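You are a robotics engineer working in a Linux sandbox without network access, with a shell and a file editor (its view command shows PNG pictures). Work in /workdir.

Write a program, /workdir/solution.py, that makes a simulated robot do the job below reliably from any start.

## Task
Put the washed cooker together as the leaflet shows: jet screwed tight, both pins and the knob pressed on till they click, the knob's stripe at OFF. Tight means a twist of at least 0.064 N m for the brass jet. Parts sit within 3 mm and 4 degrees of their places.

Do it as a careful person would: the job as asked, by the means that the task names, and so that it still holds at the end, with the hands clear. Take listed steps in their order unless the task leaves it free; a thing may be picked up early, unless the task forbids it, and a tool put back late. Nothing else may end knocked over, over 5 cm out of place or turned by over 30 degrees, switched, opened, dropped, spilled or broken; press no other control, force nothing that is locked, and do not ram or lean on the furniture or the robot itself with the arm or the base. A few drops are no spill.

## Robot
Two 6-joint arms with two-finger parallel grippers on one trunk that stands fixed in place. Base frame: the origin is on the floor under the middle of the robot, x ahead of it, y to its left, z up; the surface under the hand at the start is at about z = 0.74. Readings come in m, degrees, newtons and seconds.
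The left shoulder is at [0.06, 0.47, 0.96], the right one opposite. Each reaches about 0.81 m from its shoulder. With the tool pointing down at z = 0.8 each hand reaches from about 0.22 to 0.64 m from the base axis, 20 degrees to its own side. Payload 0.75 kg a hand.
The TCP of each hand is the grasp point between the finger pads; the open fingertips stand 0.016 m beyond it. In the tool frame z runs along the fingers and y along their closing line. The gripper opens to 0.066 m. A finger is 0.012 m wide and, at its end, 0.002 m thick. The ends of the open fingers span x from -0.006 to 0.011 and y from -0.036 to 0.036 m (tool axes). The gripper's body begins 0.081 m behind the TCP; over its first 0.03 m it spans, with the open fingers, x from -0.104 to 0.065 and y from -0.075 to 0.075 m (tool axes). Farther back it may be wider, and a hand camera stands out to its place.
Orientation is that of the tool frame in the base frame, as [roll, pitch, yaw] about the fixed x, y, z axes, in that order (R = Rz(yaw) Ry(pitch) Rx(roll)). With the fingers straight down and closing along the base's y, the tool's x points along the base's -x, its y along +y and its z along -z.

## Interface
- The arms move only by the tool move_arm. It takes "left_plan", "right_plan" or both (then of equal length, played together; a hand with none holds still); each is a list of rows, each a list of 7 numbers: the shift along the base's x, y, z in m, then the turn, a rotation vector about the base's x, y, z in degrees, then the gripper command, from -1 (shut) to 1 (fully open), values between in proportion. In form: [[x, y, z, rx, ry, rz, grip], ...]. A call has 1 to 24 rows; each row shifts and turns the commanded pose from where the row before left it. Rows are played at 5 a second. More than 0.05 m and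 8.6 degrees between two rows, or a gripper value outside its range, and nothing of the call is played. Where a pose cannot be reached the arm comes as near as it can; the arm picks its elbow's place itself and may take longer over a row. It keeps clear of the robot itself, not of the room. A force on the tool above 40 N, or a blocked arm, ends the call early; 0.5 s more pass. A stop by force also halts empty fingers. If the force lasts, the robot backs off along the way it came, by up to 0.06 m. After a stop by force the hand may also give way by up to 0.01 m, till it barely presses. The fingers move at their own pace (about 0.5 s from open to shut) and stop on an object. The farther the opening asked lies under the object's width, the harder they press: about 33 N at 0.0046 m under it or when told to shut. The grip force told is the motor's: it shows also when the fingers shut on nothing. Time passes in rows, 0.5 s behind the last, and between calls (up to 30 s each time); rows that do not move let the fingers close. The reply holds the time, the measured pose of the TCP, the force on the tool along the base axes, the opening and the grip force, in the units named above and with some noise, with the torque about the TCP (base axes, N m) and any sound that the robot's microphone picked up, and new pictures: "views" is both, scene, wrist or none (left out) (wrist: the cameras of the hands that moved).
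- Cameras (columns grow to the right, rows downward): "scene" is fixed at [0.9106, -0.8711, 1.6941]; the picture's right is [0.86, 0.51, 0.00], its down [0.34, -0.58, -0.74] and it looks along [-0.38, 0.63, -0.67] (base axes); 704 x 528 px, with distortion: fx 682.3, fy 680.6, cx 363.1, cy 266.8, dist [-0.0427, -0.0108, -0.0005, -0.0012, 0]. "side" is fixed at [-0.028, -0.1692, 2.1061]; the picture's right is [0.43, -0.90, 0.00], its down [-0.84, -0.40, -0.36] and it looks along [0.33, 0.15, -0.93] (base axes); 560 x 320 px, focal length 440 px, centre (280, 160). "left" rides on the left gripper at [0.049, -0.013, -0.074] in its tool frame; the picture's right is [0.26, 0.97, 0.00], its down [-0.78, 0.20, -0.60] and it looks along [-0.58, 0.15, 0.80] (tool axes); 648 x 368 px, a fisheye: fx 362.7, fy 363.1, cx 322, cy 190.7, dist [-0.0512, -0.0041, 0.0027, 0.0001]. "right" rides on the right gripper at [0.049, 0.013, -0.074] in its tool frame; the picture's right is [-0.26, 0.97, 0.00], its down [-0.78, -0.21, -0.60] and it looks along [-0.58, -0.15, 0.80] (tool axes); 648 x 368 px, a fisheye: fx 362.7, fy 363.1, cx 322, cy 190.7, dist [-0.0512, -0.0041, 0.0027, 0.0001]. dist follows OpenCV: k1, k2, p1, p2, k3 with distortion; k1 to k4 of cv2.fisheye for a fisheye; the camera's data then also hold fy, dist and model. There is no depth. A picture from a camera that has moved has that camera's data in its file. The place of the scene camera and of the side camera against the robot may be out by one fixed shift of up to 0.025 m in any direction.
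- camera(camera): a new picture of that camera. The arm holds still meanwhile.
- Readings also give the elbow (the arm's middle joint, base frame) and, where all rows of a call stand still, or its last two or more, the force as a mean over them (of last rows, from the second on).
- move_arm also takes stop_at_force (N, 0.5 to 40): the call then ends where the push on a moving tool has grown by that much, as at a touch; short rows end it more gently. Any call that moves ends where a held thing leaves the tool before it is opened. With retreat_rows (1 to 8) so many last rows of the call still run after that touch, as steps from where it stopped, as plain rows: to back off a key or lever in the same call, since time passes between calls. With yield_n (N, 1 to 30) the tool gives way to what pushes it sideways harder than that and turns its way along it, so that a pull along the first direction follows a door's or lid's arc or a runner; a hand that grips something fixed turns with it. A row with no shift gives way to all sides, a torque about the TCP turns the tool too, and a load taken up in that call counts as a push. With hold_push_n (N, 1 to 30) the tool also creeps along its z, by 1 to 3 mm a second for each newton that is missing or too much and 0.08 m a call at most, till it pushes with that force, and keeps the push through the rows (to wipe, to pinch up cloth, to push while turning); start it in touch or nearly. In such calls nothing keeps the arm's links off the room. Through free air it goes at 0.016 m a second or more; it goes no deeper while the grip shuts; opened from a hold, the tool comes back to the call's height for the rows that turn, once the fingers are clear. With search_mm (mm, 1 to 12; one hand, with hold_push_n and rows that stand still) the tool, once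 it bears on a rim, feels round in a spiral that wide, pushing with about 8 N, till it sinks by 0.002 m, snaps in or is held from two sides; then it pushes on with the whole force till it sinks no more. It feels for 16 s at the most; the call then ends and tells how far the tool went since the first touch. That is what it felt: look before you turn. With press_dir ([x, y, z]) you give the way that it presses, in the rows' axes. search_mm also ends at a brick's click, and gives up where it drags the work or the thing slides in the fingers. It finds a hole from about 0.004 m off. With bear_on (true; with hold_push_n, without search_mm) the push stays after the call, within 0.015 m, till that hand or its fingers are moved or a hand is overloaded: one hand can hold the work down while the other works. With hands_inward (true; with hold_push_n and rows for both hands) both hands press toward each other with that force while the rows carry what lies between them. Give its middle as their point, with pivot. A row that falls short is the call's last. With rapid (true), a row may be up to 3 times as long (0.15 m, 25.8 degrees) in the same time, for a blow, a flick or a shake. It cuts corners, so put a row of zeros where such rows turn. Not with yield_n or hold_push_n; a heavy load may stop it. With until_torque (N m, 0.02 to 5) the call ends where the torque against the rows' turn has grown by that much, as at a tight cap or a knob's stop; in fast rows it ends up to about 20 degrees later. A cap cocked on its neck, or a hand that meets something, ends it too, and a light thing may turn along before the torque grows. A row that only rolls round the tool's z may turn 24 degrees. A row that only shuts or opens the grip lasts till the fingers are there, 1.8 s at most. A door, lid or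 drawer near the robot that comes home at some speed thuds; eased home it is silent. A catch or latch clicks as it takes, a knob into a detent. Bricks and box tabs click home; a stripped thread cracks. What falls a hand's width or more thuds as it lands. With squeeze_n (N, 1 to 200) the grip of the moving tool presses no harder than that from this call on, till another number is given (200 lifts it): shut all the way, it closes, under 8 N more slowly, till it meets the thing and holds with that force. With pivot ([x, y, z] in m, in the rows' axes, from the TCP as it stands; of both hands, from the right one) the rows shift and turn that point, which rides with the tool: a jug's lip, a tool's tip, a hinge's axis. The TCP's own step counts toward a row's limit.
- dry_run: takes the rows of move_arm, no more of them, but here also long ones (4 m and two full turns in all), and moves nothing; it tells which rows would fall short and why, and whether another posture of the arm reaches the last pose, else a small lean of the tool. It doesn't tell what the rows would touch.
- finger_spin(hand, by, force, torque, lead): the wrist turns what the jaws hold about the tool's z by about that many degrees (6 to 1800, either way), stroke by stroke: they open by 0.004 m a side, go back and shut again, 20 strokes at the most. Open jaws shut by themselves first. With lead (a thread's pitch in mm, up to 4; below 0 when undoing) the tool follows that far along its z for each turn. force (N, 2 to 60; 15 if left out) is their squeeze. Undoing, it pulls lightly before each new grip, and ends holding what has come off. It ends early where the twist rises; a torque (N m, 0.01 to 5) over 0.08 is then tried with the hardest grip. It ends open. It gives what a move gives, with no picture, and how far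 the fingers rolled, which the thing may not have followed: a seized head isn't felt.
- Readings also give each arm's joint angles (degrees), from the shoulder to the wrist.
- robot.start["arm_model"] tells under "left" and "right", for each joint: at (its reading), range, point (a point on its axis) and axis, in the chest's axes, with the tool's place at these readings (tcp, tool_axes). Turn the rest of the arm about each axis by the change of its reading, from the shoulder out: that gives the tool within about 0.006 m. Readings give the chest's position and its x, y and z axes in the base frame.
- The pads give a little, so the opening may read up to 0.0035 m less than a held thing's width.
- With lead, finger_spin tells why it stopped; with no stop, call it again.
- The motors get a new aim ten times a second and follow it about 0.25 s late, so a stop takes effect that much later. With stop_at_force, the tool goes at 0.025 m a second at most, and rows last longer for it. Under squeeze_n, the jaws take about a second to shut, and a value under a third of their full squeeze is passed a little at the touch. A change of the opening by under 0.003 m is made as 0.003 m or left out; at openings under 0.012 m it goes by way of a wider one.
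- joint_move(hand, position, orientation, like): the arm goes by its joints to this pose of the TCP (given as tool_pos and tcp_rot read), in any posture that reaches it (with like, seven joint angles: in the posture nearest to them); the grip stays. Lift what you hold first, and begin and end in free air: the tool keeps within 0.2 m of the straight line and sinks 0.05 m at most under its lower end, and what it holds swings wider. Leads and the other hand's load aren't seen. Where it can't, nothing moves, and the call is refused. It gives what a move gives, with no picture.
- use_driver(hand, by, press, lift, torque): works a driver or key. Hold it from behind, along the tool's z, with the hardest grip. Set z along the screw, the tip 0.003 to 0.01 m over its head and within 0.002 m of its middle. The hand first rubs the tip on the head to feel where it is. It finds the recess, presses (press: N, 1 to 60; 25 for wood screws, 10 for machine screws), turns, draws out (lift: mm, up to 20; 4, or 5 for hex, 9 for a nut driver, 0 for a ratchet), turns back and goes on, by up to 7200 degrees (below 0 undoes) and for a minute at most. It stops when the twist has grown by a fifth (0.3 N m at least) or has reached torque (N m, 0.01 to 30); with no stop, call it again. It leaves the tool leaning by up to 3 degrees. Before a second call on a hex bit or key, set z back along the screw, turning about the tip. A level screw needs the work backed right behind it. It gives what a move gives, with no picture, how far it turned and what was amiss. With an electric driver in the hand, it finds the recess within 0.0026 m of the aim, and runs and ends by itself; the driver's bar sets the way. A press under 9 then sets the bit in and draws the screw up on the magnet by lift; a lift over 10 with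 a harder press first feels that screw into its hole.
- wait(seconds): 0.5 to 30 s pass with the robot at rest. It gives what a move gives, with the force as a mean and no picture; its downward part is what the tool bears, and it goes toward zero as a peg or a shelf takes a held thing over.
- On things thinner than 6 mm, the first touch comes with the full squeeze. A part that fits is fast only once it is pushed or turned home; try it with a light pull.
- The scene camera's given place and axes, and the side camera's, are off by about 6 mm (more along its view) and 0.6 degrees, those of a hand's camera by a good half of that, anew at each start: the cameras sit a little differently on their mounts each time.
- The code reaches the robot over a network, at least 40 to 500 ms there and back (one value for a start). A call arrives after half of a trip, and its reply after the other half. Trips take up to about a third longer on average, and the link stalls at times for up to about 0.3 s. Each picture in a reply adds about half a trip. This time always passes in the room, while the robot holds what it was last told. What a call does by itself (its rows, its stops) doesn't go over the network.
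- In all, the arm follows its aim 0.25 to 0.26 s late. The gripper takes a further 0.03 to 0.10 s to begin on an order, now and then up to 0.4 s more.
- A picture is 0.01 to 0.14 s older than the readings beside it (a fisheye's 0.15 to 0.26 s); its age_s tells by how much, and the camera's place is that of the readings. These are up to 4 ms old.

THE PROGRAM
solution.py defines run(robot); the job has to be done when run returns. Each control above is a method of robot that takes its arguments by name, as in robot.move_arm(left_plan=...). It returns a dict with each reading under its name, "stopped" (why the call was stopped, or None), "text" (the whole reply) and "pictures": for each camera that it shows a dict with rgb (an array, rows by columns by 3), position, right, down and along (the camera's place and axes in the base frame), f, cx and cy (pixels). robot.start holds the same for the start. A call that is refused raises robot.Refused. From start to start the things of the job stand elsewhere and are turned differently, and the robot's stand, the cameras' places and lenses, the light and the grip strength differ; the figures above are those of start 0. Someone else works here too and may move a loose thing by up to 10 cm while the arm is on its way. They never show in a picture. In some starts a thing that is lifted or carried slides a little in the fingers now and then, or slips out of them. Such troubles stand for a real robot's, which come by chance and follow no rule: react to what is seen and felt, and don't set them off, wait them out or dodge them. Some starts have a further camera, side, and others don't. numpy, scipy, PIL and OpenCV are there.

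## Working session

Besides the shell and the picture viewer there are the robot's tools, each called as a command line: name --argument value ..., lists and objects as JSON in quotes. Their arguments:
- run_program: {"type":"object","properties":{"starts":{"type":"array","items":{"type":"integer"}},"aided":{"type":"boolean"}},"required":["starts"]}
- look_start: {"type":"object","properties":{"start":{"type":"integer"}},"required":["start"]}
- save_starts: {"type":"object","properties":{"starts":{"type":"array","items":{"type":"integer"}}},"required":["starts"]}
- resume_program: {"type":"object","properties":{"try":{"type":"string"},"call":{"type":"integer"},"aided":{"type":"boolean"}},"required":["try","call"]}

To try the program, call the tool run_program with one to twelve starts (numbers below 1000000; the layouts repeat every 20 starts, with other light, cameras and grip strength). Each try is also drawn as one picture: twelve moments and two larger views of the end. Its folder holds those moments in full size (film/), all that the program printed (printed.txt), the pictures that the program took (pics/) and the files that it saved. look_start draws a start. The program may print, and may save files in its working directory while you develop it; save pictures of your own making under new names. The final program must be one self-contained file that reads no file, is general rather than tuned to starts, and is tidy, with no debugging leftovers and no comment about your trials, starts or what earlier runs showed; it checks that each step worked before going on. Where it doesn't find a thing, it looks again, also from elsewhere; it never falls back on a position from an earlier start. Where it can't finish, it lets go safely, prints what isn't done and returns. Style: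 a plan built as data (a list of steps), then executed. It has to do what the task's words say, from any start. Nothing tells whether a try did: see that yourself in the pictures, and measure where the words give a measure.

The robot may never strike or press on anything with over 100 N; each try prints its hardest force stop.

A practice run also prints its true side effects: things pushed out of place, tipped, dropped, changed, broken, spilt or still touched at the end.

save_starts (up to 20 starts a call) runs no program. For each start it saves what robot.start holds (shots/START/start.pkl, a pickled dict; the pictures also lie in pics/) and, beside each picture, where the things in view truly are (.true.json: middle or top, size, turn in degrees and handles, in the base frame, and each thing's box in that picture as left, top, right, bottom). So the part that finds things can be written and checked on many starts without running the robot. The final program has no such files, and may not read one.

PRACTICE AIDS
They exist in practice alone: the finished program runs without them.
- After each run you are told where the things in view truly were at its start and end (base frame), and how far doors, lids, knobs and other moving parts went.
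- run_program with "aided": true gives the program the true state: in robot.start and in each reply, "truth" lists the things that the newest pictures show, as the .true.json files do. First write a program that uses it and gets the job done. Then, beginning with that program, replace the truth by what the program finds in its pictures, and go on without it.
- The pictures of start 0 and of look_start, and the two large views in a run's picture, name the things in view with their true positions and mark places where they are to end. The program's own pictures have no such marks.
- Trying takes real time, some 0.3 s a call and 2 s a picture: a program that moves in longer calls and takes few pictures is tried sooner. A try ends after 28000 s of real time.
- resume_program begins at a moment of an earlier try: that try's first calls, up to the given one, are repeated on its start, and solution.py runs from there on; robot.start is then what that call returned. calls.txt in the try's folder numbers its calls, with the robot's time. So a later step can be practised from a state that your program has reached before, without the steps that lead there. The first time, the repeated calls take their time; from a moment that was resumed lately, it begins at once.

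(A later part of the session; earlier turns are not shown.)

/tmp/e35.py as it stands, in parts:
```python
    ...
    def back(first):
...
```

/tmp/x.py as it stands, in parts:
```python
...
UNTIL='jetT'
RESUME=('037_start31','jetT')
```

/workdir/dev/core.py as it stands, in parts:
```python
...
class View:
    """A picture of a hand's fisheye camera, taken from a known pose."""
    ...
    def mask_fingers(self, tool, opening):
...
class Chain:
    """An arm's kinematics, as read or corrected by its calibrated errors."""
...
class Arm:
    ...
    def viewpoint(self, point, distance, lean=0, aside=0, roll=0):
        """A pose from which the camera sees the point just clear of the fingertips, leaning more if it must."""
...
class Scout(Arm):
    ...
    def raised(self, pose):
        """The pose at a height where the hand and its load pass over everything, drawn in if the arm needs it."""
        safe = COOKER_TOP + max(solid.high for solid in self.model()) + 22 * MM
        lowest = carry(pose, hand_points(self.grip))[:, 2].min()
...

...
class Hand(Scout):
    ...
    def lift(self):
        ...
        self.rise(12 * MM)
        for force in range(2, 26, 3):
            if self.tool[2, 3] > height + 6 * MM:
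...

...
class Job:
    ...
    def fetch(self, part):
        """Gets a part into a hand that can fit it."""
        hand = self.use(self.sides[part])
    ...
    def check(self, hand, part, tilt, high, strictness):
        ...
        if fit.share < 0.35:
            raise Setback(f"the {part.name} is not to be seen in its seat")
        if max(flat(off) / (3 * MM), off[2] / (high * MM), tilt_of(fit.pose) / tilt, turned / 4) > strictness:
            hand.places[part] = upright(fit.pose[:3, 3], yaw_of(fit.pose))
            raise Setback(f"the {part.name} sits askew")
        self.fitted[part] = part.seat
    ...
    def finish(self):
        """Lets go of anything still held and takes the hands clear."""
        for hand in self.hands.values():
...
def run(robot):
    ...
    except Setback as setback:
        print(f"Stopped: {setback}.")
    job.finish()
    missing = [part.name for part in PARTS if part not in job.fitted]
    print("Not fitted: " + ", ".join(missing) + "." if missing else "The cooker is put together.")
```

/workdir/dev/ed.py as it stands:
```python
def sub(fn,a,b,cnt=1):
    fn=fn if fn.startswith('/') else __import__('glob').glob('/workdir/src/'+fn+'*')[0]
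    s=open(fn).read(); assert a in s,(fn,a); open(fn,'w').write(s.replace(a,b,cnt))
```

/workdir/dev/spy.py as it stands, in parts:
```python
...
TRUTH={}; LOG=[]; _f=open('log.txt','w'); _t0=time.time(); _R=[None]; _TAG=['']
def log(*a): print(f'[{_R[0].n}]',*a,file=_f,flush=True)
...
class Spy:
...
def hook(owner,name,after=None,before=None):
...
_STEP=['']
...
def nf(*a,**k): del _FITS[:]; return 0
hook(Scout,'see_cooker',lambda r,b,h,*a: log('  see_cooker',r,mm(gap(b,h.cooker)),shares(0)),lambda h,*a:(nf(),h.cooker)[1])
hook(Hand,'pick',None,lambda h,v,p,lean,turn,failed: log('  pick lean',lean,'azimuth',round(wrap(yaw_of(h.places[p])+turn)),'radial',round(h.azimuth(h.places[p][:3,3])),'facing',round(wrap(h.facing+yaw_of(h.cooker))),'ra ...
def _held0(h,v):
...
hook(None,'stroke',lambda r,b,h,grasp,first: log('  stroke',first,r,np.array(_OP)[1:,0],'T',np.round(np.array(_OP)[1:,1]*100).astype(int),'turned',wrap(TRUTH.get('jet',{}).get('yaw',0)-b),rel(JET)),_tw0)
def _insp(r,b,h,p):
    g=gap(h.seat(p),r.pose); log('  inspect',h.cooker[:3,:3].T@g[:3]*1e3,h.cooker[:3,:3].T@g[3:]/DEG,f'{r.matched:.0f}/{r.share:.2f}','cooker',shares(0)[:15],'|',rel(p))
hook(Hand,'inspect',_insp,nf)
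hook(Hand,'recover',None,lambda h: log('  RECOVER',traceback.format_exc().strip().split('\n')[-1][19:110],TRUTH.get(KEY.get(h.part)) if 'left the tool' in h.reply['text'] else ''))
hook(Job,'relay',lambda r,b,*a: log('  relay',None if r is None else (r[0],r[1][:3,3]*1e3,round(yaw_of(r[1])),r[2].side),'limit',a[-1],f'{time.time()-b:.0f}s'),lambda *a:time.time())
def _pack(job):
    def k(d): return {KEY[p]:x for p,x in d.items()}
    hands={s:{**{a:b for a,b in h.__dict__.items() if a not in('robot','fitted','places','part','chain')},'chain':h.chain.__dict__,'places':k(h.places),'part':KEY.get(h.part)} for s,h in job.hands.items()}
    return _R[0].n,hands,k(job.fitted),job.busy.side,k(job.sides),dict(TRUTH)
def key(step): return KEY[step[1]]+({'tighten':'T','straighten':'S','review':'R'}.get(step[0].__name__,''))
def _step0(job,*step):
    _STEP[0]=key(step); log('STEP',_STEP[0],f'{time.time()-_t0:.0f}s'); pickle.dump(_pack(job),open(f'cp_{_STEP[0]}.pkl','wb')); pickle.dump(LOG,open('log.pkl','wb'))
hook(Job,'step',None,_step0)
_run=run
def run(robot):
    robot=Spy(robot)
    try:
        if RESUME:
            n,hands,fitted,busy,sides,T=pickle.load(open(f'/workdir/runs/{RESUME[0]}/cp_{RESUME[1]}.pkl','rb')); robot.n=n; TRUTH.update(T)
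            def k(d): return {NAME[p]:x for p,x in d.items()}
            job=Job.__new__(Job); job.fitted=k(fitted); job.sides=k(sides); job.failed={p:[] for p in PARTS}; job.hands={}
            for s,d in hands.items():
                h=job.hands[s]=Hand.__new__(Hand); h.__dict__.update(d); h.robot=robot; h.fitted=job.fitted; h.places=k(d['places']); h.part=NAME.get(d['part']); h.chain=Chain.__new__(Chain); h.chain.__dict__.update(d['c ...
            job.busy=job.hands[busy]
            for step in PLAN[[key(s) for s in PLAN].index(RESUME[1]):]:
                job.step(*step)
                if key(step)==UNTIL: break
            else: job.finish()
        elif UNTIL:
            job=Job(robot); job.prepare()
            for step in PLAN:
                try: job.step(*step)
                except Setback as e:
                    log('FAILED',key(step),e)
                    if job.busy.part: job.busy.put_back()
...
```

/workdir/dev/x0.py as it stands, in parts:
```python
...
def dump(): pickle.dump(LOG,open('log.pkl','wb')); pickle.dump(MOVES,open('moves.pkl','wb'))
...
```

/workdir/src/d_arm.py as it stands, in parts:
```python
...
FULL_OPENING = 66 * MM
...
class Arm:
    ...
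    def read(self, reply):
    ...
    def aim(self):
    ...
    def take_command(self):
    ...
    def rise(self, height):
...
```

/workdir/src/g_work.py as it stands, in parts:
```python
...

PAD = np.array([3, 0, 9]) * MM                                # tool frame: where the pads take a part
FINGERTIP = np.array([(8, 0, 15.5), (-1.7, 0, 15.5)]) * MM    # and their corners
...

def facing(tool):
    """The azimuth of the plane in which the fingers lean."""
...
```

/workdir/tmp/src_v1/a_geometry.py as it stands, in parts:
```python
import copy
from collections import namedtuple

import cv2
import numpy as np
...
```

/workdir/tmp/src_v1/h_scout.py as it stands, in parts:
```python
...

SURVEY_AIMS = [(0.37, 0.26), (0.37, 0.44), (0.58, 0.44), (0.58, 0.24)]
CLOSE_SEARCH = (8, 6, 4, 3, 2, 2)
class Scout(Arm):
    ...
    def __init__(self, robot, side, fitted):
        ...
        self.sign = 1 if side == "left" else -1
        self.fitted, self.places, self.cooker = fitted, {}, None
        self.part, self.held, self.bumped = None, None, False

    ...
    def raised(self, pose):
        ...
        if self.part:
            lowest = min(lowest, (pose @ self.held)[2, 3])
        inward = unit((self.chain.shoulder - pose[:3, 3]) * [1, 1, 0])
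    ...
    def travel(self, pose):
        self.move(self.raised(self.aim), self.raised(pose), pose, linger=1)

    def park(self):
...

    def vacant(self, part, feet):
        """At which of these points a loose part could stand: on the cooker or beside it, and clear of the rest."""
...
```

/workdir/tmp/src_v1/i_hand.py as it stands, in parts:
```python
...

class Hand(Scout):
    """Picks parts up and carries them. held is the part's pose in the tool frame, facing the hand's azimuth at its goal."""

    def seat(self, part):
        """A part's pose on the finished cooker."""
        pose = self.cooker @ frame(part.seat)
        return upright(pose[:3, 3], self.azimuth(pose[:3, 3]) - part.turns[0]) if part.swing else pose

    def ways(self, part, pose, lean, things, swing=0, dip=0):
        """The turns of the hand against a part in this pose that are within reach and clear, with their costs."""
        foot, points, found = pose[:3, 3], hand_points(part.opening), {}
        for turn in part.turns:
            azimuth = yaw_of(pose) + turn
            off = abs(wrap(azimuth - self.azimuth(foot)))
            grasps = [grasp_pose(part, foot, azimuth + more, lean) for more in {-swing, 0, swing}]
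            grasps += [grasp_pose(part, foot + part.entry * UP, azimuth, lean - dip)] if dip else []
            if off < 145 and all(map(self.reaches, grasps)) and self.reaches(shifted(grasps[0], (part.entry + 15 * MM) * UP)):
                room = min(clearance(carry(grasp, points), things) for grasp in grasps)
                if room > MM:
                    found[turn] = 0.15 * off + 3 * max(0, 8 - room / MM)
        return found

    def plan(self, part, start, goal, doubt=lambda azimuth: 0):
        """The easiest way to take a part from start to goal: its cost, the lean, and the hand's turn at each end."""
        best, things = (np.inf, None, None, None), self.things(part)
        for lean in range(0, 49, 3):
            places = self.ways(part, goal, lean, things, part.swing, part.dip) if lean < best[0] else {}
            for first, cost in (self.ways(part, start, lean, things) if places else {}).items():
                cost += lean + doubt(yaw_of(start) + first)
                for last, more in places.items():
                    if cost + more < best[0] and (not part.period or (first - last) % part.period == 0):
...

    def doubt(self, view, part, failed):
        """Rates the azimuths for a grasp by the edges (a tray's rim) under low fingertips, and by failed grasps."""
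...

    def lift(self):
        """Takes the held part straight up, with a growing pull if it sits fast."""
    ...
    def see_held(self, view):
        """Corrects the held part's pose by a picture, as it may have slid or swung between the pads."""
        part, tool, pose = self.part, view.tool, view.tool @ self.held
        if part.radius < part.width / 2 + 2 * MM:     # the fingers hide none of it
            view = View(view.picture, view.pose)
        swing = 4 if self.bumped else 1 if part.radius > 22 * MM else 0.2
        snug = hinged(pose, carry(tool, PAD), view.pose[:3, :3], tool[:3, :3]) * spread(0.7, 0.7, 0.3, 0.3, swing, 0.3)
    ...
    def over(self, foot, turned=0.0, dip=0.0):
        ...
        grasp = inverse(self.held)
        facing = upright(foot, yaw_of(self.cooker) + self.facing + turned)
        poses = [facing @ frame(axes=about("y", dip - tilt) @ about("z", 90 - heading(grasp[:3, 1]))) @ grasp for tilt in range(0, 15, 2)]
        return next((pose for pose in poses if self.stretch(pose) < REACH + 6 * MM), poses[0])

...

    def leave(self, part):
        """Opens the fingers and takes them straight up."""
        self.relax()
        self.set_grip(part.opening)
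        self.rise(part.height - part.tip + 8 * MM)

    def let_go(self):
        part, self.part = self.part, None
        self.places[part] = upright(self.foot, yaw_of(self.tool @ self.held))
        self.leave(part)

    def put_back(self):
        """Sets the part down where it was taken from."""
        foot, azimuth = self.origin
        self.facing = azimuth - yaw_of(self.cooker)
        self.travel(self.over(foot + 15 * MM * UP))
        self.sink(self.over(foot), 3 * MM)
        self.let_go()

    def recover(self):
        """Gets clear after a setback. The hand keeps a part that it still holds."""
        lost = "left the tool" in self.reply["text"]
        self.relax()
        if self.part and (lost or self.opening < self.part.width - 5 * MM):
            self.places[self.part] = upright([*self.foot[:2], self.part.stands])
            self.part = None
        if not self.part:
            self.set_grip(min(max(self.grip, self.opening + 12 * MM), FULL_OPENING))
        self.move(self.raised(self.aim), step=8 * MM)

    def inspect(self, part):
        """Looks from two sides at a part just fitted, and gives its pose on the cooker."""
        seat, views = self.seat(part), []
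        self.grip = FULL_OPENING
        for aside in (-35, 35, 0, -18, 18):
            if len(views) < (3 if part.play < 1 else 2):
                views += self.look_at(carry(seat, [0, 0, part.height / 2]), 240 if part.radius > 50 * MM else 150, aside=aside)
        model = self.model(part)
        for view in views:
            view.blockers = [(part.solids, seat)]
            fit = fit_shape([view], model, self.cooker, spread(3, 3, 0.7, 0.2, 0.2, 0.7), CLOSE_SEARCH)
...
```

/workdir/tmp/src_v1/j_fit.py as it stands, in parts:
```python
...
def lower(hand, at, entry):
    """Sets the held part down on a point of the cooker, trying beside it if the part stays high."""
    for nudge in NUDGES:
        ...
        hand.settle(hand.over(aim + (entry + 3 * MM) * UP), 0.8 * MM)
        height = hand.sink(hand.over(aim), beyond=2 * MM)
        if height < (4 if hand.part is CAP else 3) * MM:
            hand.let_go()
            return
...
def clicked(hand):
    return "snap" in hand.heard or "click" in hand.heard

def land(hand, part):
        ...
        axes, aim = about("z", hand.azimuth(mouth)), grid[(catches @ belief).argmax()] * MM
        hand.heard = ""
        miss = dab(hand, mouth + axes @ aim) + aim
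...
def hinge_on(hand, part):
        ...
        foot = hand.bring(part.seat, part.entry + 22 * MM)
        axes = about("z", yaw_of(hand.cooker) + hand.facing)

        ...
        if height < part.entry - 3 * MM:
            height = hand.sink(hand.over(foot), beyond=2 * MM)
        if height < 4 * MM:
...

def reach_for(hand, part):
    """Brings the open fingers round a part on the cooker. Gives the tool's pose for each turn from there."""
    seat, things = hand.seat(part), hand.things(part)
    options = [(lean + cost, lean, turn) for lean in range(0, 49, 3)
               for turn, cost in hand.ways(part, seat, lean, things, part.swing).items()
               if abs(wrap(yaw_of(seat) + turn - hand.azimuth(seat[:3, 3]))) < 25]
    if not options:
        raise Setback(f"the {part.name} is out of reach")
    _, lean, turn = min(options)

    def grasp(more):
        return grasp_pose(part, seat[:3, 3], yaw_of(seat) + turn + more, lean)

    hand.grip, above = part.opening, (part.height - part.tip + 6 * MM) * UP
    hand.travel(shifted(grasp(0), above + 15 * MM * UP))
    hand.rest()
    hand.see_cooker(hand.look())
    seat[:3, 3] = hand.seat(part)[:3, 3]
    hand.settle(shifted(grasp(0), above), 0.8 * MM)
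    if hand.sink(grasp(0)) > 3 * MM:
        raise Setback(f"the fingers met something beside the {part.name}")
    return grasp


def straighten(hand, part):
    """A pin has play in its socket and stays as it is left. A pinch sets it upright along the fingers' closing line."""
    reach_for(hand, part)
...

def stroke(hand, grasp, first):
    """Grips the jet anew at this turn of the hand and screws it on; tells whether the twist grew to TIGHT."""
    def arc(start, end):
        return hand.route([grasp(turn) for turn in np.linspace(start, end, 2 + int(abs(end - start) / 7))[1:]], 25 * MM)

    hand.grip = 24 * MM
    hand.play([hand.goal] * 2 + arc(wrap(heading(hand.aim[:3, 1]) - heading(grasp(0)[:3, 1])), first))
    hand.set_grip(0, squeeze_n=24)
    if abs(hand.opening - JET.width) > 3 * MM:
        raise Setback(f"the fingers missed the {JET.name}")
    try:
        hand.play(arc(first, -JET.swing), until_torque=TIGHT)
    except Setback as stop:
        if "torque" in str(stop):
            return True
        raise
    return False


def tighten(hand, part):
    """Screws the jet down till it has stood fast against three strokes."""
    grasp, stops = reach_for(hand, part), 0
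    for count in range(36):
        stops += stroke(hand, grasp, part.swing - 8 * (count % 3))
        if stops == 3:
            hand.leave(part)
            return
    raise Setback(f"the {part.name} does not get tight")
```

```bash
cd /workdir/dev; cat > /tmp/v.py <<'EOF'
from ed import sub
import re
sub('h_','SURVEY_AIMS = [(0.37, 0.26), (0.37, 0.44), (0.58, 0.44), (0.58, 0.24)]',
'''# Two rounds of pictures of one side of the table: the points looked at, and the hand's lean.
SURVEYS = [([(0.30, 0.24), (0.30, 0.44), (0.54, 0.44), (0.54, 0.24)], -9),
           ([(0.25, 0.12), (0.25, 0.35), (0.42, 0.53), (0.44, 0.33), (0.64, 0.40), (0.62, 0.20)], 6)]''')
sub('h_','lowest = min(lowest, (pose @ self.held)[2, 3])','lowest = min(lowest, self.part.bottom(pose @ self.held))')
sub('h_','''        self.move(self.raised(self.aim), self.raised(pose), pose, linger=1)
''','''        """Goes up, across and down to a pose, halting at the corners so as not to cut them."""
        route = [self.goal]
        for corner in (self.raised(self.aim), self.raised(pose), pose):
            if np.linalg.norm(gap(self.chain.pose(route[-1], self.errors), corner)) > 0.1 * MM:
                route += self.route([corner], 25 * MM, route[-1])
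                route += route[-1:] * 2
        self.play(route)
''')
s=open('/workdir/src/h_scout.py').read()
i=s.index('    def vacant(self')
s=s[:i]+'''    def vacant(self, part, points):
        """At which of these points a loose part could rest: on the cooker or beside it, and clear of the rest."""
        local, burner = carry(inverse(self.cooker), points), self.cooker[:3, 3]
        vacant = (TOP.distance(local * [1, 1, 0]) < MM) == (local[:, 2] > -30 * MM)
        vacant &= (abs(points[:, 0] - 0.49) < 0.31) & (abs(points[:, 1]) < 0.62)
        vacant &= (points[:, 0] < burner[0] + 0.17) | (abs(points[:, 1] - burner[1]) > 0.33)    # the leaflet
        for other, pose in self.places.items():
            if other is not part:
                apart = np.linalg.norm((points - pose[:3, 3])[:, :2], axis=1)
                vacant &= (apart > other.radius + part.radius - 6 * MM) | (apart < other.radius - part.radius - 30 * MM)
        return vacant

    def guesses(self, views, part, near, within, attitudes=STANDING):
        """Where these pictures may show a part, on the table or on the cooker, the likeliest pose first."""
        for view in views:
            view.blockers = [(BODY, self.cooker)]
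        fits = [spot(view, part, np.r_[near[:2], level], within, self.vacant, attitudes)
                for view in views for level in ([part.stands, COOKER_TOP] if part in self.dropped else [part.stands])]
        fits = [fit for fit in fits if fit.merit > 0.35]
        places = np.array([part.middle(fit.pose) for fit in fits])
        votes = [fit.merit / 10 + sum(other.merit for other, at in zip(fits, places) if flat(at - place) < 15 * MM)
                 for fit, place in zip(fits, places)]
        return [fits[k].pose for k in peaks(places, votes, 15 * MM, 3)]

    def overlook(self, aims, lean):
        self.grip = FULL_OPENING
        return [view for x, y in aims for view in self.look_at([x, self.sign * y, TABLE], 360, lean)]

    def survey(self, parts):
        """Looks over this hand's side of the table and notes where the parts seem to be."""
        views = self.overlook(*SURVEYS[0])
        for part in parts:
            for pose in self.guesses(views, part, [0.5, 0.3 * self.sign], 0.35)[:1]:
                self.places[part] = pose

    def outlooks(self, part, last):
        """Pictures to search for a part, with the area for each set: round its last place, then everywhere."""
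        if last is not None:
            near = ground(part, last)
            yield [view for aside in (-25, 25) for view in self.look_at(near, 280, aside=aside)], near, 0.13
        for survey in SURVEYS:
            yield self.overlook(*survey), [0.5, 0.3 * self.sign], 0.35
            if part in self.dropped:
                middle = carry(self.cooker, [-70 * MM, 0, 0])
                yield self.look_at(middle, 330, survey[1], 2 * survey[1]), middle, 0.22

    def haunts(self, part):
        """Poses in which to look for a part, the likeliest first."""
        last = self.places.pop(part, None)
        if last is not None:
            yield last
        for views, near, within in self.outlooks(part, last):
            yield from self.guesses(views, part, near, within)
            if part.slender or part in self.dropped:
                yield from self.guesses(views, part, near, within, fallen(part, 30))

    def find(self, part):
        """Finds a loose part and measures its pose from close by; gives that picture."""
        self.grip = FULL_OPENING
        for guess in self.haunts(part):
            for _ in range(2):
                near, fit = ground(part, guess), Fit(guess)
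                for view in self.look_at(part.middle(guess), 260 if part.radius > 50 * MM else 170):
                    view.blockers = [(self.model(part), self.cooker)]
                    fit = spot(view, part, near, 30 * MM, self.vacant)
                    if fit.merit < 0.6 and (part.slender or part in self.dropped):
                        other = spot(view, part, near, 30 * MM, self.vacant, fallen(part))
                        fit = other if other.merit > 1.15 * fit.merit else fit
                    if fit.merit > 0.5 and flat(ground(part, fit.pose) - near) < 20 * MM:
                        self.places[part] = fit.pose
                        return view
                if fit.merit <= 0.5:
                    break
                guess = fit.pose
        raise Setback(f"the {part.name} is not to be seen")
'''
s=s.replace("self.fitted, self.places, self.cooker = fitted, {}, None","self.fitted, self.places, self.dropped, self.cooker = fitted, {}, set(), None")
open('/workdir/src/h_scout.py','w').write(s)

s=open('/workdir/src/i_hand.py').read()
i,j=s.index('class Hand'),s.index('    def doubt')
s=s[:i]+'''class Hand(Scout):
    """Picks parts up and carries them.

    held is the part's pose in the tool frame. bearing is its attitude at its goal, in the cooker's frame, turned
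    about its axis till x is the way that the hand faces.
    """

    def seat(self, part):
        """A part's pose on the finished cooker."""
        pose = self.cooker @ frame(part.seat)
        return upright(pose[:3, 3], self.azimuth(pose[:3, 3])) if part.swing else pose

    def ways(self, part, pose, leans, seated=False):
        """For each lean, the turns at which the hand can hold a part in this pose, with their costs."""
        things, points, found = self.things(part), hand_points(part.opening), {}
        entry, swing, dip = (part.entry, part.swing, part.dip) if seated else (10 * MM, 0, 0)
        for lean, turn in product(leans, turns_at(part, pose)):
            grasps = [grasp_pose(part, pose, turn, lean)]
            slant, off = 180 - tilt_of(grasps[0]), abs(wrap(facing(grasps[0]) - self.azimuth(pose[:3, 3])))
            if slant > 66 or off > 145:
                continue
            grasps += [grasp_pose(part, pose, turn + more, lean) for more in (-swing, swing) if swing]
            grasps += [grasp_pose(part, shifted(pose, entry * UP), turn, lean - dip)] if dip else []
            if all(map(self.reaches, grasps)) and self.reaches(shifted(grasps[0], (entry + 15 * MM) * UP)):
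                room = min(clearance(grasp, points, things) for grasp in grasps)
                if room > MM:
                    found.setdefault(lean, {})[turn] = slant / 2 + 0.15 * off + 3 * max(0, 8 - room / MM)
        return found

'''+s[j:]
i,j=s.index('    def doubt'),s.index('    def lift')
s=s[:i]+'''    def doubt(self, view, part, turn):
        """What speaks against a grasp: edges (a tray's rim) under low fingertips, and like grasps that have failed."""
        pose = self.places[part]
        azimuth = facing(grasp_pose(part, pose, turn, 0))
        doubt = 30 * sum(abs(wrap(azimuth - old, 180)) < 25 for other, old in self.misses if other is part)
        if part.tip < 10 * MM and stands(pose):
            zone = lattice(2 * MM, 9 * MM, 8 * MM, 0) + [0, part.opening / 2 + 8 * MM, 8 * MM]
            between = upright(pose[:3, 3], azimuth) @ frame([part.ahead, part.aside, 0])
            view.blockers = [(part.solids, pose)]
            doubt += 60 * max(view.clutter(carry(between, zone * [1, side, 1])) for side in (1, -1))
        return doubt

    def pick(self, view, part, lean, turn):
        """Takes a part that the view has just shown, and lifts it."""
        def grasp():
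            return grasp_pose(part, self.places[part], turn, lean)

        self.grip, above = part.opening, (headroom(part, self.places[part]) + 6 * MM) * UP
        self.travel(shifted(grasp(), above + 20 * MM * UP))
        self.settle(shifted(grasp(), above), 1 * MM)
        close, view.blockers = self.look(), []
        sigma = leeway(part, self.places[part])
        if fit_shape([close], part.solids, self.places[part], sigma).share < 0.4:
            raise Setback(f"the {part.name} has been moved")
        self.places[part] = fit_shape([view, close], part.solids, self.places[part], sigma).pose
        self.misses.append((part, facing(grasp())))
        if self.sink(grasp()) > 3 * MM:
            raise Setback(f"the fingers met something beside the {part.name}")
        self.set_grip(0, squeeze_n=200)
        self.rest(3)
        if not part.fills(self.opening):
            raise Setback(f"the fingers missed the {part.name}")
        self.misses.pop()
        # The pads centre the part and turn it square to themselves.
        meant, shown = inverse(grasp()) @ self.places[part], inverse(self.tool) @ self.places[part]
        self.part, self.held = part, nudged(meant, gap(meant, shown) * [1, 0, 1, 0, 1, 0])
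        self.origin = self.places.pop(part) @ upright((0, 0, 0), turn)
        self.lift()
        self.move(self.raised(self.aim), step=12 * MM, linger=1)
        self.rest()
        self.see_held(self.look())

'''+s[j:]
open('/workdir/src/i_hand.py','w').write(s)
sub('h_','self.part, self.held, self.bumped = None, None, False','self.part, self.held, self.bumped, self.misses = None, None, False, []')
sub('g_','def facing(tool)','''def headroom(part, pose):
    """How far the fingertips go down beside a part."""
    return 2 * part.radius if lies(pose) else part.height - part.tip + (8 * MM if tilt_of(pose) > 6 else 0)


def facing(tool)''')
sub('a_','from collections import namedtuple\n','from collections import namedtuple\nfrom itertools import product\n')
sub('i_','''        part, tool, pose = self.part, view.tool, view.tool @ self.held
''','''        part, tool, pose = self.part, view.tool, view.tool @ self.held
        if not part.fills(self.opening):
            raise Setback(f"the {part.name} has slipped out")
''')
sub('i_','''        facing = upright(foot, yaw_of(self.cooker) + self.facing + turned)
        poses = [facing @ frame(axes=about("y", dip - tilt) @ about("z", 90 - heading(grasp[:3, 1]))) @ grasp for tilt in range(0, 15, 2)]
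''','''        axes = self.cooker[:3, :3] @ self.bearing @ about("z", turned)
        poses = [frame(foot, axes @ about("y", dip - tilt) @ about("z", -facing(grasp))) @ grasp
                 for tilt in range(0, 15, 2)]
''')
s=open('/workdir/src/i_hand.py').read()
i=s.index('    def leave')
s=s[:i]+'''    def leave(self, part):
        """Opens the fingers and takes them straight up."""
        self.relax()
        self.set_grip(part.opening)
        self.rise(max(part.height - part.tip, 10 * MM) + 8 * MM)

    def let_go(self):
        part, pose, self.part = self.part, self.tool @ self.held, None
        self.places[part] = pose if lies(pose) else upright(pose[:3, 3], yaw_of(pose))
        self.leave(part)

    def put_back(self):
        """Sets the part down where it was taken from."""
        foot, self.bearing = self.origin[:3, 3], self.cooker[:3, :3].T @ self.origin[:3, :3]
        self.travel(self.over(foot + 25 * MM * UP))
        self.sink(self.over(foot), 3 * MM)
        self.let_go()

    def recover(self):
        """Gets clear after a setback. The hand keeps a part that it still holds."""
        part, lost = self.part, "left the tool" in self.reply["text"]
        self.relax()
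        if part and (lost or not part.fills(self.opening)):
            over_cooker = TOP.distance(carry(inverse(self.cooker), [self.foot]) * [1, 1, 0])[0] < 0
            level = COOKER_TOP if over_cooker else part.stands
            seat = self.seat(part)
            self.places[part] = seat if flat(self.foot - seat[:3, 3]) < 15 * MM else upright([*self.foot[:2], level])
            self.part = None
            self.dropped.add(part)
        if not self.part:
            self.set_grip(min(max(self.grip, self.opening + 12 * MM), FULL_OPENING))
        self.move(self.raised(self.aim), step=8 * MM, linger=2)
        if self.adrift:
            self.take_command()

    def inspect(self, part, asides):
        """Looks at a part in its seat from some of these sides, and gives its pose on the cooker."""
        seat, views, pinned = self.seat(part), [], part.play < 1
        self.grip = FULL_OPENING
        for aside in asides:
            if len(views) < (3 if pinned else 2):
                views += self.look_at(part.middle(seat), 240 if part.radius > 50 * MM else 150, aside=aside)
        model = self.model(part)
        for view in views:
            view.blockers = [(part.solids, seat)]
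            fit = fit_shape([view], model, self.cooker, spread(3, 3, 0.7, 0.2, 0.2, 0.7), CLOSE_SEARCH)
            view.pose, view.blockers = self.cooker @ inverse(fit.pose) @ view.pose, [(model, self.cooker)]
        sigma = hinged(seat, carry(seat, part.entry * pinned * UP), np.eye(3), np.eye(3))
        sigma *= spread(part.play, part.play, part.play, 5, 5, 5 if part.period else 0)
        poses = [seat @ upright((0, 0, 0), yaw) for yaw in range(0, part.period if part.swing else 1, 12)]
        return max((fit_shape(views, part.solids, pose, sigma, CLOSE_SEARCH, shifted(pose, high * UP))
                    for pose in poses for high in np.linspace(0, min(part.entry, 20 * MM), 4)),
                   key=lambda fit: fit.matched)
'''
open('/workdir/src/i_hand.py','w').write(s)

# ---- fitting
sub('j_','''        height = hand.sink(hand.over(aim), beyond=2 * MM)
        if height < (4 if hand.part is CAP else 3) * MM:
''','''        height, seated = hand.sink(hand.over(aim), beyond=1.5 * MM), (4 if hand.part is CAP else 3) * MM
        if seated < height < 12 * MM:
            pressed = hand.aim
            hand.move(*[shifted(pressed, about("z", turn)[0] * 2.5 * MM) for turn in range(0, 720, 45)], pressed, linger=1)
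            height = hand.foot[2] - aim[2]
        if height < seated:
''')
sub('j_','''    """Sets the held part down on a point of the cooker, trying beside it if the part stays high."""''','''    """Sets the held part down on a point of the cooker. If it stays high, jiggles it, then tries beside the point."""''')
sub('j_','return "snap" in hand.heard or "click" in hand.heard','return "snap" in hand.sounds or "click" in hand.sounds')
sub('j_','hand.heard = ""','hand.sounds = [sound for sound in hand.sounds if sound == "pop"]')
sub('j_','axes = about("z", yaw_of(hand.cooker) + hand.facing)','axes = hand.cooker[:3, :3] @ hand.bearing')
sub('j_','height = hand.sink(hand.over(foot), beyond=2 * MM)','height = hand.sink(hand.over(foot - 1.5 * MM * axes[:, 0]), beyond=1 * MM)')
s=open('/workdir/src/j_fit.py').read()
i,j=s.index('def reach_for'),s.index('def straighten')
s=s[:i]+'''def reach_for(hand, part):
    """Brings the open fingers round a part on the cooker. Gives the tool's pose for each turn from there."""
    seat = hand.seat(part)
    options = [(cost, lean, turn) for lean, turns in hand.ways(part, seat, LEANS, seated=True).items()
               for turn, cost in turns.items()
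               if part is KNOB or abs(wrap(yaw_of(seat) + turn - hand.azimuth(seat[:3, 3]))) < 25]
    if not options:
        raise Setback(f"the {part.name} is out of reach")
    _, lean, turn = min(options)

    def grasp(more):
        return grasp_pose(part, seat, turn + more, lean)

    hand.grip, above = part.opening, (headroom(part, seat) + 6 * MM) * UP
    hand.travel(shifted(grasp(0), above + 15 * MM * UP))
    hand.see_cooker(hand.look())
    seat = hand.seat(part)
    hand.settle(shifted(grasp(0), above), 0.8 * MM)
    if hand.sink(grasp(0)) > 3 * MM:
        raise Setback(f"the fingers met something beside the {part.name}")
    return grasp


'''+s[j:]
i=s.index('def stroke')
s=s[:i]+'''def stroke(hand, grasp, first):
    """Grips the jet anew at this turn of the hand and screws it on; tells whether the twist grew to TIGHT."""
    def arc(start, end):
        return hand.route([grasp(turn) for turn in np.linspace(start, end, 2 + int(abs(end - start) / 7))[1:]], 25 * MM)

    hand.grip = 24 * MM
    hand.play([hand.goal] * 2 + arc(wrap(facing(hand.aim) - facing(grasp(0))), first))
    hand.set_grip(0, squeeze_n=200)
    if not JET.fills(hand.opening):
        raise Setback(f"the fingers missed the {JET.name}")
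    try:
        hand.play(arc(first, -JET.swing), until_torque=TIGHT)
    except Setback as stop:
        if "torque" in str(stop):
            return True
        raise
    return False


def tighten(hand, part):
    """Screws the jet down till it has stood fast against three strokes.

    The fingers take it by its round foot, which spares the cooker; if they only slip there, they go up to its flats.
    """
    strokes = 0
    for stops in range(3):
        grasp = reach_for(hand, part)
        while not stroke(hand, lambda turn: shifted(grasp(turn), 3 * MM * (strokes > 22) * UP), part.swing):
            strokes += 1
            if strokes > 34:
                raise Setback(f"the {part.name} does not get tight")
        hand.leave(part)
        hand.take_command()
'''
s=s.replace('"""A pin has play in its socket and stays as it is left. A pinch sets it upright along the fingers\' closing line."""','"""A pin or the knob has play and stays as it is left. A pinch sets it square to the fingers."""')
open('/workdir/src/j_fit.py','w').write(s)
sub('g_','PAD = np','LEANS = range(0, 49, 3)                                       # of the hand against a standing part\nPAD = np')
EOF
python3 - < /tmp/v.py
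cat > ../src/j_zway.py <<'EOF'


# ---------------------------------------------------------------- the way from a part's place to its seat

# Free spots on the cooker's top, where a small part can change hands or be taken anew.
STOPS = np.array([(-135, 0, 0), (-135, 60, 0), (-80, 105, 0), (70, 105, 0), (-60, -110, 0)]) * MM
Leg = namedtuple("Leg", "cost hand goal lean first last")


class Station:
    """A pose of a part in the cooker's frame (None for its seat), and how each hand can hold it there."""

    def __init__(self, hands, part, pose, leans):
        self.part, self.pose, self.onward = part, pose, 0
        self.ways = {hand: hand.ways(part, self.place(hand), leans, seated=pose is None) for hand in hands}

    def place(self, hand):
        return hand.seat(self.part) if self.pose is None else hand.cooker @ self.pose

    def best_leg(self, goals):
        """The first leg of the easiest way from here through one of these stations."""
        period = 0 if self.part.slender else self.part.period
        return min((Leg(cost + more + goal.onward, hand, goal, lean, first, last)
                    for goal in goals if goal.onward < np.inf for hand, ways in self.ways.items()
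                    for lean in ways.keys() & goal.ways[hand].keys()
                    for (first, cost), (last, more) in product(ways[lean].items(), goal.ways[hand][lean].items())
                    if not period or (first - last) % period == 0),
                   key=lambda leg: leg.cost, default=Leg(np.inf, *[None] * 5))


def next_leg(hands, finder, view, part):
    """How a part that a hand has just found goes on: to its seat if that is easy, or else to a stop on the way."""
    pose = inverse(finder.cooker) @ finder.places[part]
    leans = range(-135, 136, 3) if lies(pose) else LEANS if stands(pose) else range(-30, 49, 3)
    start, goals = Station(hands, part, pose, leans), [Station(hands, part, None, leans)]
    for hand, ways in start.ways.items():
        doubts = {turn: finder.doubt(view, part, turn) for turn in set().union(*ways.values())}
        for turns in ways.values():
            for turn in turns:
                turns[turn] += doubts[turn] + 15 * (hand is not finder)
    standing = [about("z", yaw) for yaw in range(0, part.period or 1, 30) if part.stands != BLOCK]
    for attitudes in [standing, fallen(part, 30) * int(lies(pose))] * int(part.radius < 26 * MM):
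        if start.best_leg(goals).cost < 100 + 30 * (len(goals) > 1):
            break
        stops = [Station(hands, part, resting(part, at, attitude), leans) for at in STOPS for attitude in attitudes
                 if flat(at - ground(part, pose)) > 10 * MM or not stands(pose)]
        for stop in stops:
            stop.onward = 15 + stop.best_leg(goals).cost
        goals += stops
    leg = start.best_leg(goals)
    if leg.hand is None:
        raise Setback(f"the {part.name} is out of reach")
    return leg
EOF
cat > ../src/k_job.py <<'EOF'


# ---------------------------------------------------------------- the job

# tilt and turn (degrees) and high (mm over the seat) are what a step may leave. hands take turns at a part that is
# on the cooker already; with if_needed they first look whether it is right as it is.
Step = namedtuple("Step", "action part tilt high turn hands if_needed", defaults=(4, 3, 4, None, False))
PLAN = [
    Step(thread_on, JET, tilt=10, high=7),
    Step(tighten, JET, tilt=6, high=1.7, hands=["right"]),
    Step(set_down, TUBE),
    Step(press_on, SENSOR, tilt=15),
    Step(press_on, SPARK, tilt=15),
    Step(straighten, SENSOR, hands=["right", "left"]),
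    Step(straighten, SPARK, hands=["right", "left"]),
    Step(set_down, HEAD),
    Step(set_down, CROWN),
    Step(set_down, CAP),
    Step(set_down, RING),
    Step(straighten, SENSOR, hands=["right", "left"], if_needed=True),
    Step(straighten, SPARK, hands=["right", "left"], if_needed=True),
    Step(set_down, COLLAR),
    Step(press_on, KNOB, turn=30),
    Step(straighten, KNOB, hands=["right"], if_needed=True),
    Step(hinge_on, SUPPORT)]
ATTEMPTS = 6


class Job:
    def __init__(self, robot):
        self.fitted, self.done, self.busy = {}, [], None
        self.hands = {side: Hand(robot, side, self.fitted) for side in ("right", "left")}
        self.keepers = {part: self.hands[part.side] for part in PARTS}

    def use(self, hand):
        """Gets a hand ready, with the other out of its way."""
        if hand is not self.busy:
            for other in self.hands.values():
                if other is not hand:
                    other.park()
            self.busy = hand
            if hand.cooker is None:
                hand.calibrate()
            else:
                hand.find_cooker()
        return hand

    def prepare(self):
        for side in ("left", "right"):
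            self.use(self.hands[side]).survey([part for part in PARTS if part.side == side])

    def hand_over(self, part, taker):
        """Tells a hand where a part is that it is to take next."""
        giver, self.keepers[part] = self.keepers[part], taker
        pose = inverse(giver.cooker) @ giver.places.pop(part)
        self.use(taker).places[part] = taker.cooker @ pose
        taker.dropped |= giver.dropped

    def fetch(self, part):
        """Gets a part into a hand that can fit it."""
        for _ in range(6):
            hand = self.use(self.keepers[part])
            if hand.part is part:
                return hand
            view = hand.find(part)
            leg = next_leg(self.hands.values(), hand, view, part)
            if leg.hand is not hand:
                self.hand_over(part, leg.hand)
                continue
            hand.bearing = hand.cooker[:3, :3].T @ leg.goal.place(hand)[:3, :3] @ about("z", leg.last)
            hand.pick(view, part, leg.lean, leg.first)
            if leg.goal.pose is not None:
                try:
                    lower(hand, leg.goal.pose[:3, 3], 2 * MM)
                except Setback:
                    hand.recover(keep=False)
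                    raise
                self.hand_over(part, leg.goal.taker)
        raise Setback(f"the {part.name} does not get to its seat")

    def fault(self, hand, step, strictness):
        """What is wrong with a part on the cooker, if two looks both show something."""
        part = step.part
        for asides in ((-35, 35, 0, -18, 18), (20, -22, 50, -50, 0)):
            seat, fit = hand.seat(part), hand.inspect(part, asides)
            off = gap(seat, fit.pose)
            turned = abs(wrap(yaw_of(fit.pose) - yaw_of(seat), part.period)) if part.period and not part.swing else 0
            worst = max(flat(off) / (2.6 * MM), off[2] / (step.high * MM), tilt_of(fit.pose) / step.tilt, turned / step.turn)
            if fit.share > 0.35 and worst < strictness:
                return None
            if fit.share < 0.5:
                hand.find_cooker()
        return "sits askew" if fit.share > 0.35 else "is not to be seen in its seat"

    def attempt(self, step, count):
        part, strictness = step.part, min(0.85 + 0.05 * count, 1)
        hand = self.use(self.hands[step.hands[count % len(step.hands)]]) if step.hands else self.fetch(part)
        if step.if_needed and not count and not self.fault(hand, step, strictness):
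            return
        step.action(hand, part)
        fault = self.fault(hand, step, strictness)
        if fault:
            hand.dropped.add(part)
            raise Setback(f"the {part.name} {fault}")
        self.fitted[part] = part.seat
        hand.places.pop(part, None)

    def step(self, step):
        for count in range(ATTEMPTS):
            try:
                self.attempt(step, count)
                self.done.append(step)
                return
            except Setback as setback:
                print(f"{step.part.name}: {setback}")
                self.busy.recover(keep=count % 2 == 0)
        raise Setback(f"the {step.part.name} could not be fitted")

    def heed_pops(self):
        """After a pop, looks whether a pin has been knocked out, and if so takes its steps as not done."""
        hand = self.busy
        if "pop" in hand.sounds:
            hand.sounds = []
            for pin in self.fitted.keys() & {SENSOR, SPARK}:
                if self.fault(hand, Step(None, pin, tilt=15), 1):
                    del self.fitted[pin]
                    self.done = [step for step in self.done if step.part is not pin]
                    self.keepers[pin], hand.places[pin] = hand, hand.seat(pin)
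                    hand.dropped.add(pin)

    def pending(self):
        return [step for step in PLAN if step not in self.done]

    def finish(self):
        """Lets go of anything still held and takes the hands clear."""
        for hand in self.hands.values():
            for last_act in (lambda: hand.part and hand.recover(keep=False), hand.park):
                try:
                    last_act()
                except Setback as setback:
                    print(f"{hand.side} hand: {setback}")


def run(robot):
    job = Job(robot)
    try:
        job.prepare()
        while job.pending():
            job.step(job.pending()[0])
            job.heed_pops()
    except Setback as setback:
        print(f"Stopped: {setback}.")
    job.finish()
    undone = [f"{step.part.name} ({step.action.__name__.replace('_', ' ')})" for step in job.pending()]
    print("Not done: " + ", ".join(undone) + "." if undone else "The cooker is put together.")
EOF
cat > /tmp/v.py <<'EOF'
from ed import sub
sub('i_','''    def recover(self):
        """Gets clear after a setback. The hand keeps a part that it still holds."""''','''    def recover(self, keep):
        """Gets clear after a setback. A part that is still in the hand is kept there or put back."""''')
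sub('i_','''            self.take_command()
''','''            self.take_command()
        if self.part and not keep:
            self.put_back()
''')
sub('j_zway','''        self.part, self.pose, self.onward = part, pose, 0
''','''        self.part, self.pose, self.onward, self.taker = part, pose, 0, None
''')
sub('j_zway','''            stop.onward = 15 + stop.best_leg(goals).cost
''','''            onward = stop.best_leg(goals)
            stop.onward, stop.taker = 15 + onward.cost, onward.hand
''')
EOF
python3 - < /tmp/v.py; ls ../src
```

```text
a_geometry.py
b_shapes.py
c_view.py
d_arm.py
e_parts.py
f_survey.py
f_zfind.py
g_work.py
h_scout.py
i_hand.py
j_fit.py
j_zway.py
k_job.py
```

```bash
cd /workdir/dev; cat > /tmp/v.py <<'EOF'
from ed import sub
import glob
for f in glob.glob('/workdir/src/*.py'):
    s=open(f).read().replace('.dropped','.strays'); open(f,'w').write(s)
s=open('/workdir/src/k_job.py').read()
s=s.replace('hands=["right", "left"]','hands=EITHER').replace('hands=["right"]','hands=("right",)').replace('PLAN = [','EITHER = ("right", "left")\nPLAN = [').replace('for side in ("right", "left")}','for side in EITHER}')
s=s.replace('        taker.strays |= giver.strays\n','        taker.strays.add(part)\n')
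i,j=s.index('    def attempt'),s.index('    def heed_pops')
s=s[:i]+'''    def attempt(self, step, count):
        """Tries a step after this many failures, and takes it as done if the pictures show it so."""
        part, strictness = step.part, min(0.85 + 0.05 * count, 1)
        hand = self.use(self.hands[step.hands[count % len(step.hands)]] if step.hands else self.keepers[part])
        fell_in = part in hand.places and flat(gap(hand.places[part], hand.seat(part))) < 5 * MM
        look_first = step.if_needed and not count or fell_in and step.action is not press_on
        if not look_first or self.fault(hand, step, strictness):
            hand = hand if step.hands else self.fetch(part)
            step.action(hand, part)
            fault = self.fault(hand, step, strictness)
            if fault:
                hand.strays.add(part)
                raise Setback(f"the {part.name} {fault}")
        hand.places.pop(part, None)
        self.fitted[part] = part.seat
        self.done.append(step)

'''+s[j:]
i=s.index('    def finish')
s=s[:i]+'''    def work(self):
        """Goes through the plan till it is done or a step has failed too often."""
        failures = Counter()
        while self.pending() and max(failures.values(), default=0) < ATTEMPTS:
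            step = self.pending()[0]
            try:
                self.attempt(step, failures[step])
                self.heed_pops()
            except Setback as setback:
                print(f"{step.part.name}: {setback}")
                failures[step] += 1
                persist(self.busy.recover, failures[step] % 2)

    def finish(self):
        """Lets go of anything still held and takes the hands clear."""
        for hand in self.hands.values():
            if hand.part:
                persist(hand.recover, False)
            persist(hand.park)


def persist(act, *arguments):
    """Does something, trying it anew if it meets a setback; tells whether it was done."""
    for _ in range(3):
        try:
            act(*arguments)
            return True
        except Setback as setback:
            print(setback)
    return False


def run(robot):
    job = Job(robot)
    if persist(job.prepare):
        job.work()
    job.finish()
    undone = [f"{step.part.name} ({step.action.__name__.replace('_', ' ')})" for step in job.pending()]
    print("Not done: " + ", ".join(undone) + "." if undone else "The cooker is put together.")
'''
s=s.replace('''            self.busy = hand
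            if hand.cooker is None:
                hand.calibrate()
            else:
                hand.find_cooker()
        return hand
''','''            self.busy = hand
            if hand.cooker is not None:
                hand.find_cooker()
        if hand.cooker is None:
            hand.calibrate()
        return hand
''')
open('/workdir/src/k_job.py','w').write(s)
sub('a_','import namedtuple','import Counter, namedtuple')
sub('h_','''        raise Setback(f"the {part.name} is not to be seen")''','''        self.strays.add(part)
        raise Setback(f"the {part.name} is not to be seen")''')
sub('i_','for force in range(2, 26, 3):','for force in range(2, 7 if self.part is JET else 26, 3):')
sub('h_','''        safe = COOKER_TOP + max(solid.high for solid in self.model()) + 22 * MM''','''        safe = COOKER_TOP + max(solid.high for solid in self.model()) + 22 * MM''')
# spy
P='/workdir/dev/spy.py'
s=open(P).read()
s=s.replace("""hook(Hand,'pick',None,lambda h,v,p,lean,turn,failed: log('  pick lean',lean,'azimuth',round(wrap(yaw_of(h.places[p])+turn)),'radial',round(h.azimuth(h.places[p][:3,3])),'facing',round(wrap(h.facing+yaw_of(h.cooker))),'radial',round(h.azimuth(h.seat(p)[:3,3]))) or nf())""",
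"""hook(Hand,'pick',None,lambda h,v,p,lean,turn: log('  pick lean',lean,'azimuth',round(wrap(facing(grasp_pose(p,h.places[p],turn,lean)))),'radial',round(h.azimuth(h.places[p][:3,3])),'facing',round(heading((h.cooker[:3,:3]@h.bearing)[:,1])-90),'radial',round(h.azimuth(h.seat(p)[:3,3]))) or nf())
_SP=[]
hook(None,'spot',lambda r,b,v,p,near,within,*a: within<0.05 and log('    spot',len(a)>1,f'{r.merit:.2f} {r.share:.2f} at',r.pose[:3,3]*1e3,'tilt',round(tilt_of(r.pose)),round(heading(r.pose[:3,2]))))
hook(Scout,'guesses',lambda r,b,h,views,p,near,within,*a: _STEP[0] and log('    guesses',len(a),within,[(np.round(p.middle(x)*1e3).astype(int).tolist(),round(tilt_of(x))) for x in r],f'{time.time()-b:.0f}s'),lambda *a:time.time())""")
i,j=s.index("hook(Job,'relay'"),s.index("def _pack")
s=s[:i]+"""hook(None,'next_leg',lambda r,b,*a: log('  leg',round(r.cost),r.hand.side,'seat' if r.goal.pose is None else (r.goal.pose[:3,3]*1e3,round(tilt_of(r.goal.pose)),r.goal.taker.side),r[3:4],f'{time.time()-b:.0f}s'),lambda *a:time.time())
"""+s[j:]
s=s.replace("def _insp(r,b,h,p):","def _insp(r,b,h,p,asides):")
s=s.replace("""hook(Hand,'recover',None,lambda h: log('  RECOVER',""","""hook(Hand,'recover',None,lambda h,keep: log('  RECOVER',""")
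i=s.index("def _pack")
s=s[:i]+'''def _pack(job):
    def k(d): return {KEY[p]:x for p,x in d.items()}
    hands={s:{**{a:b for a,b in h.__dict__.items() if a not in('robot','fitted','places','part','chain','strays','misses')},'chain':h.chain.__dict__,'places':k(h.places),'part':KEY.get(h.part)} for s,h in job.hands.items()}
    return _R[0].n,hands,k(job.fitted),job.busy.side,{KEY[p]:h.side for p,h in job.keepers.items()},dict(TRUTH)
def key(step): return KEY[step[1]]+('R' if step.if_needed else {'tighten':'T','straighten':'S'}.get(step[0].__name__,''))
def _step0(job,step,count):
    if count or _STEP[0]==key(step): return log('  again',key(step),count)
    _STEP[0]=key(step); log('STEP',_STEP[0],f'{time.time()-_t0:.0f}s'); pickle.dump(_pack(job),open(f'cp_{_STEP[0]}.pkl','wb')); pickle.dump(LOG,open('log.pkl','wb'))
hook(Job,'attempt',None,_step0)
_run=run
def run(robot):
    robot=Spy(robot)
    try:
        keys=[key(s) for s in PLAN]
        if UNTIL: del PLAN[keys.index(UNTIL)+1:]
        if RESUME:
            n,hands,fitted,busy,sides,T=pickle.load(open(f'/workdir/runs/{RESUME[0]}/cp_{RESUME[1]}.pkl','rb')); robot.n=n; TRUTH.update(T)
            def k(d): return {NAME[p]:x for p,x in d.items()}
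            job=Job.__new__(Job); job.fitted=k(fitted); job.hands={}; job.done=PLAN[:keys.index(RESUME[1])]
            for s,d in hands.items():
                h=job.hands[s]=Hand.__new__(Hand); h.sounds=[]; h.adrift=False; h.__dict__.update(d); h.robot=robot; h.fitted=job.fitted; h.places=k(d['places']); h.part=NAME.get(d['part']); h.chain=Chain.__new__(Chain); h.chain.__dict__.update(d['chain']); h.strays=set(); h.misses=[]
            job.busy=job.hands[busy]; job.keepers={NAME[p]:job.hands[s] for p,s in sides.items()}
            job.work(); job.finish(); log('PENDING',[key(s) for s in job.pending()])
        else: _run(robot)
    except Exception:
        log('CRASH',traceback.format_exc()); print(traceback.format_exc()[-120:])
    finally:
        log('END',f'{time.time()-_t0:.0f}s'); pickle.dump(LOG,open('log.pkl','wb'))
'''
open(P,'w').write(s)
EOF
python3 - < /tmp/v.py; cat ../src/*.py > core.py; cat > fake.py <<'EOF'
import pickle,numpy as np,time
from core import *
NAME={'jet':JET,'tube':TUBE,'sensor':SENSOR,'spark':SPARK,'head':HEAD,'crown':CROWN,'cap':CAP,'ring':RING,'collar':COLLAR,'knob':KNOB,'supp':SUPPORT}
KEY={p:n for n,p in NAME.items()}
def load(run,step):
    n,hands,fitted,busy,sides,T=pickle.load(open(f'/workdir/runs/{run}/cp_{step}.pkl','rb'))
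    def k(d): return {NAME[p]:x for p,x in d.items()}
    H={}; F=k(fitted)
    for s,d in hands.items():
        h=H[s]=Hand.__new__(Hand); h.__dict__.update(d); h.fitted=F; h.places=k(d['places']); h.part=None; h.chain=Chain.__new__(Chain); h.chain.__dict__.update(d['chain']); h.strays=set(); h.misses=[]
    return H
def view_of(e):
    v=View(e['pic'],e['pose']); v.tool,v.joints,v.opening=e['tool'],e['joints'],e['open']; v.mask_fingers(v.tool,v.opening); return v
EOF
python3 - <<'EOF'
from fake import *
np.set_printoptions(precision=0,suppress=True)
Hand.doubt=lambda *a:0
def show(H,side,p,pose,tag=''):
    h=H[side]; h.places[p]=pose; t=time.time()
    try: l=next_leg(H.values(),h,None,p); print(tag,KEY[p],round(l.cost),l.hand.side,'seat' if l.goal.pose is None else (l.goal.pose[:3,3]*1e3,round(tilt_of(l.goal.pose)),round(heading(l.goal.pose[:3,2])),l.goal.taker.side),l.lean,round(l.first),round(l.last),f'{time.time()-t:.0f}s',flush=True)
    except Setback as e: print(tag,e,f'{time.time()-t:.0f}s',flush=True)
for n in ('jet','sensor','head','ring','collar','knob','supp'):
    H=load('037_start21',n); p=NAME[n]; show(H,p.side,p,H[p.side].places[p])
H=load('037_start21','tube')
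for yaw in (0,90,180): show(H,'right',TUBE,resting(TUBE,np.array([.66,-.437,TABLE]),about('z',yaw)@about('y',90)),yaw)
H=load('037_start21','sensor')
for yaw in (0,90,180,270): show(H,'left',SENSOR,resting(SENSOR,carry(H['left'].cooker,[-.06,.07,0]),about('z',yaw)@about('y',90)),yaw)
for side in H:
  for aims,lean in SURVEYS:
    print([None if (v:=H[side].viewpoint(np.array([x,H[side].sign*y,TABLE]),.36,lean)) is None else (v[:3,3]*100,round(180-tilt_of(v))) for x,y in aims])
EOF
```

```text
 jet 49 right seat 36 0 0 0s
 sensor 31 left seat 18 288 312 1s
 head 39 right seat 30 72 48 1s
 ring 35 right seat 15 36 96 1s
 collar 42 left seat 15 288 300 2s
 knob 49 left (array([-135.,    0.,    0.]), 0, 0, 'right') 0 0 0 3s
 supp 31 left seat 21 0 0 0s
0 tube 119 right (array([-149.,   -8.,   12.]), 90, 30, 'left') 102 360 360 15s
90 the mixing tube is out of reach 15s
180 tube 97 right (array([-135.,    0.,    0.]), 0, 0, 'left') -63 180 168 9s
0 sensor 153 left (array([-135.,   76.,    4.]), 90, -90, 'left') 90 360 360 8s
90 sensor 94 left seat 27 360 312 1s
180 sensor 94 left seat 33 360 312 1s
270 sensor 112 right seat -45 180 288 8s
[(array([ 24., -24., 100.]), 9), (array([ 25., -41., 100.]), 9), (array([ 50., -40., 100.]), 9), (array([ 49., -22., 100.]), 9)]
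[(array([ 16., -20.,  98.]), 6), (array([ 14., -37.,  98.]), 6), (array([ 32., -47.,  98.]), 6), (array([ 33., -33.,  98.]), 6), (array([ 53., -37.,  98.]), 6), (array([ 51., -21.,  98.]), 6)]
[(array([ 25.,  24., 100.]), 9), (array([ 25.,  41., 100.]), 9), (array([ 50.,  41., 100.]), 9), (array([ 49.,  23., 100.]), 9)]
[(array([17., 20., 98.]), 6), (array([14., 38., 98.]), 6), (array([32., 48., 98.]), 6), (array([33., 34., 98.]), 6), (array([53., 38., 98.]), 6), (array([51., 22., 98.]), 6)]
```

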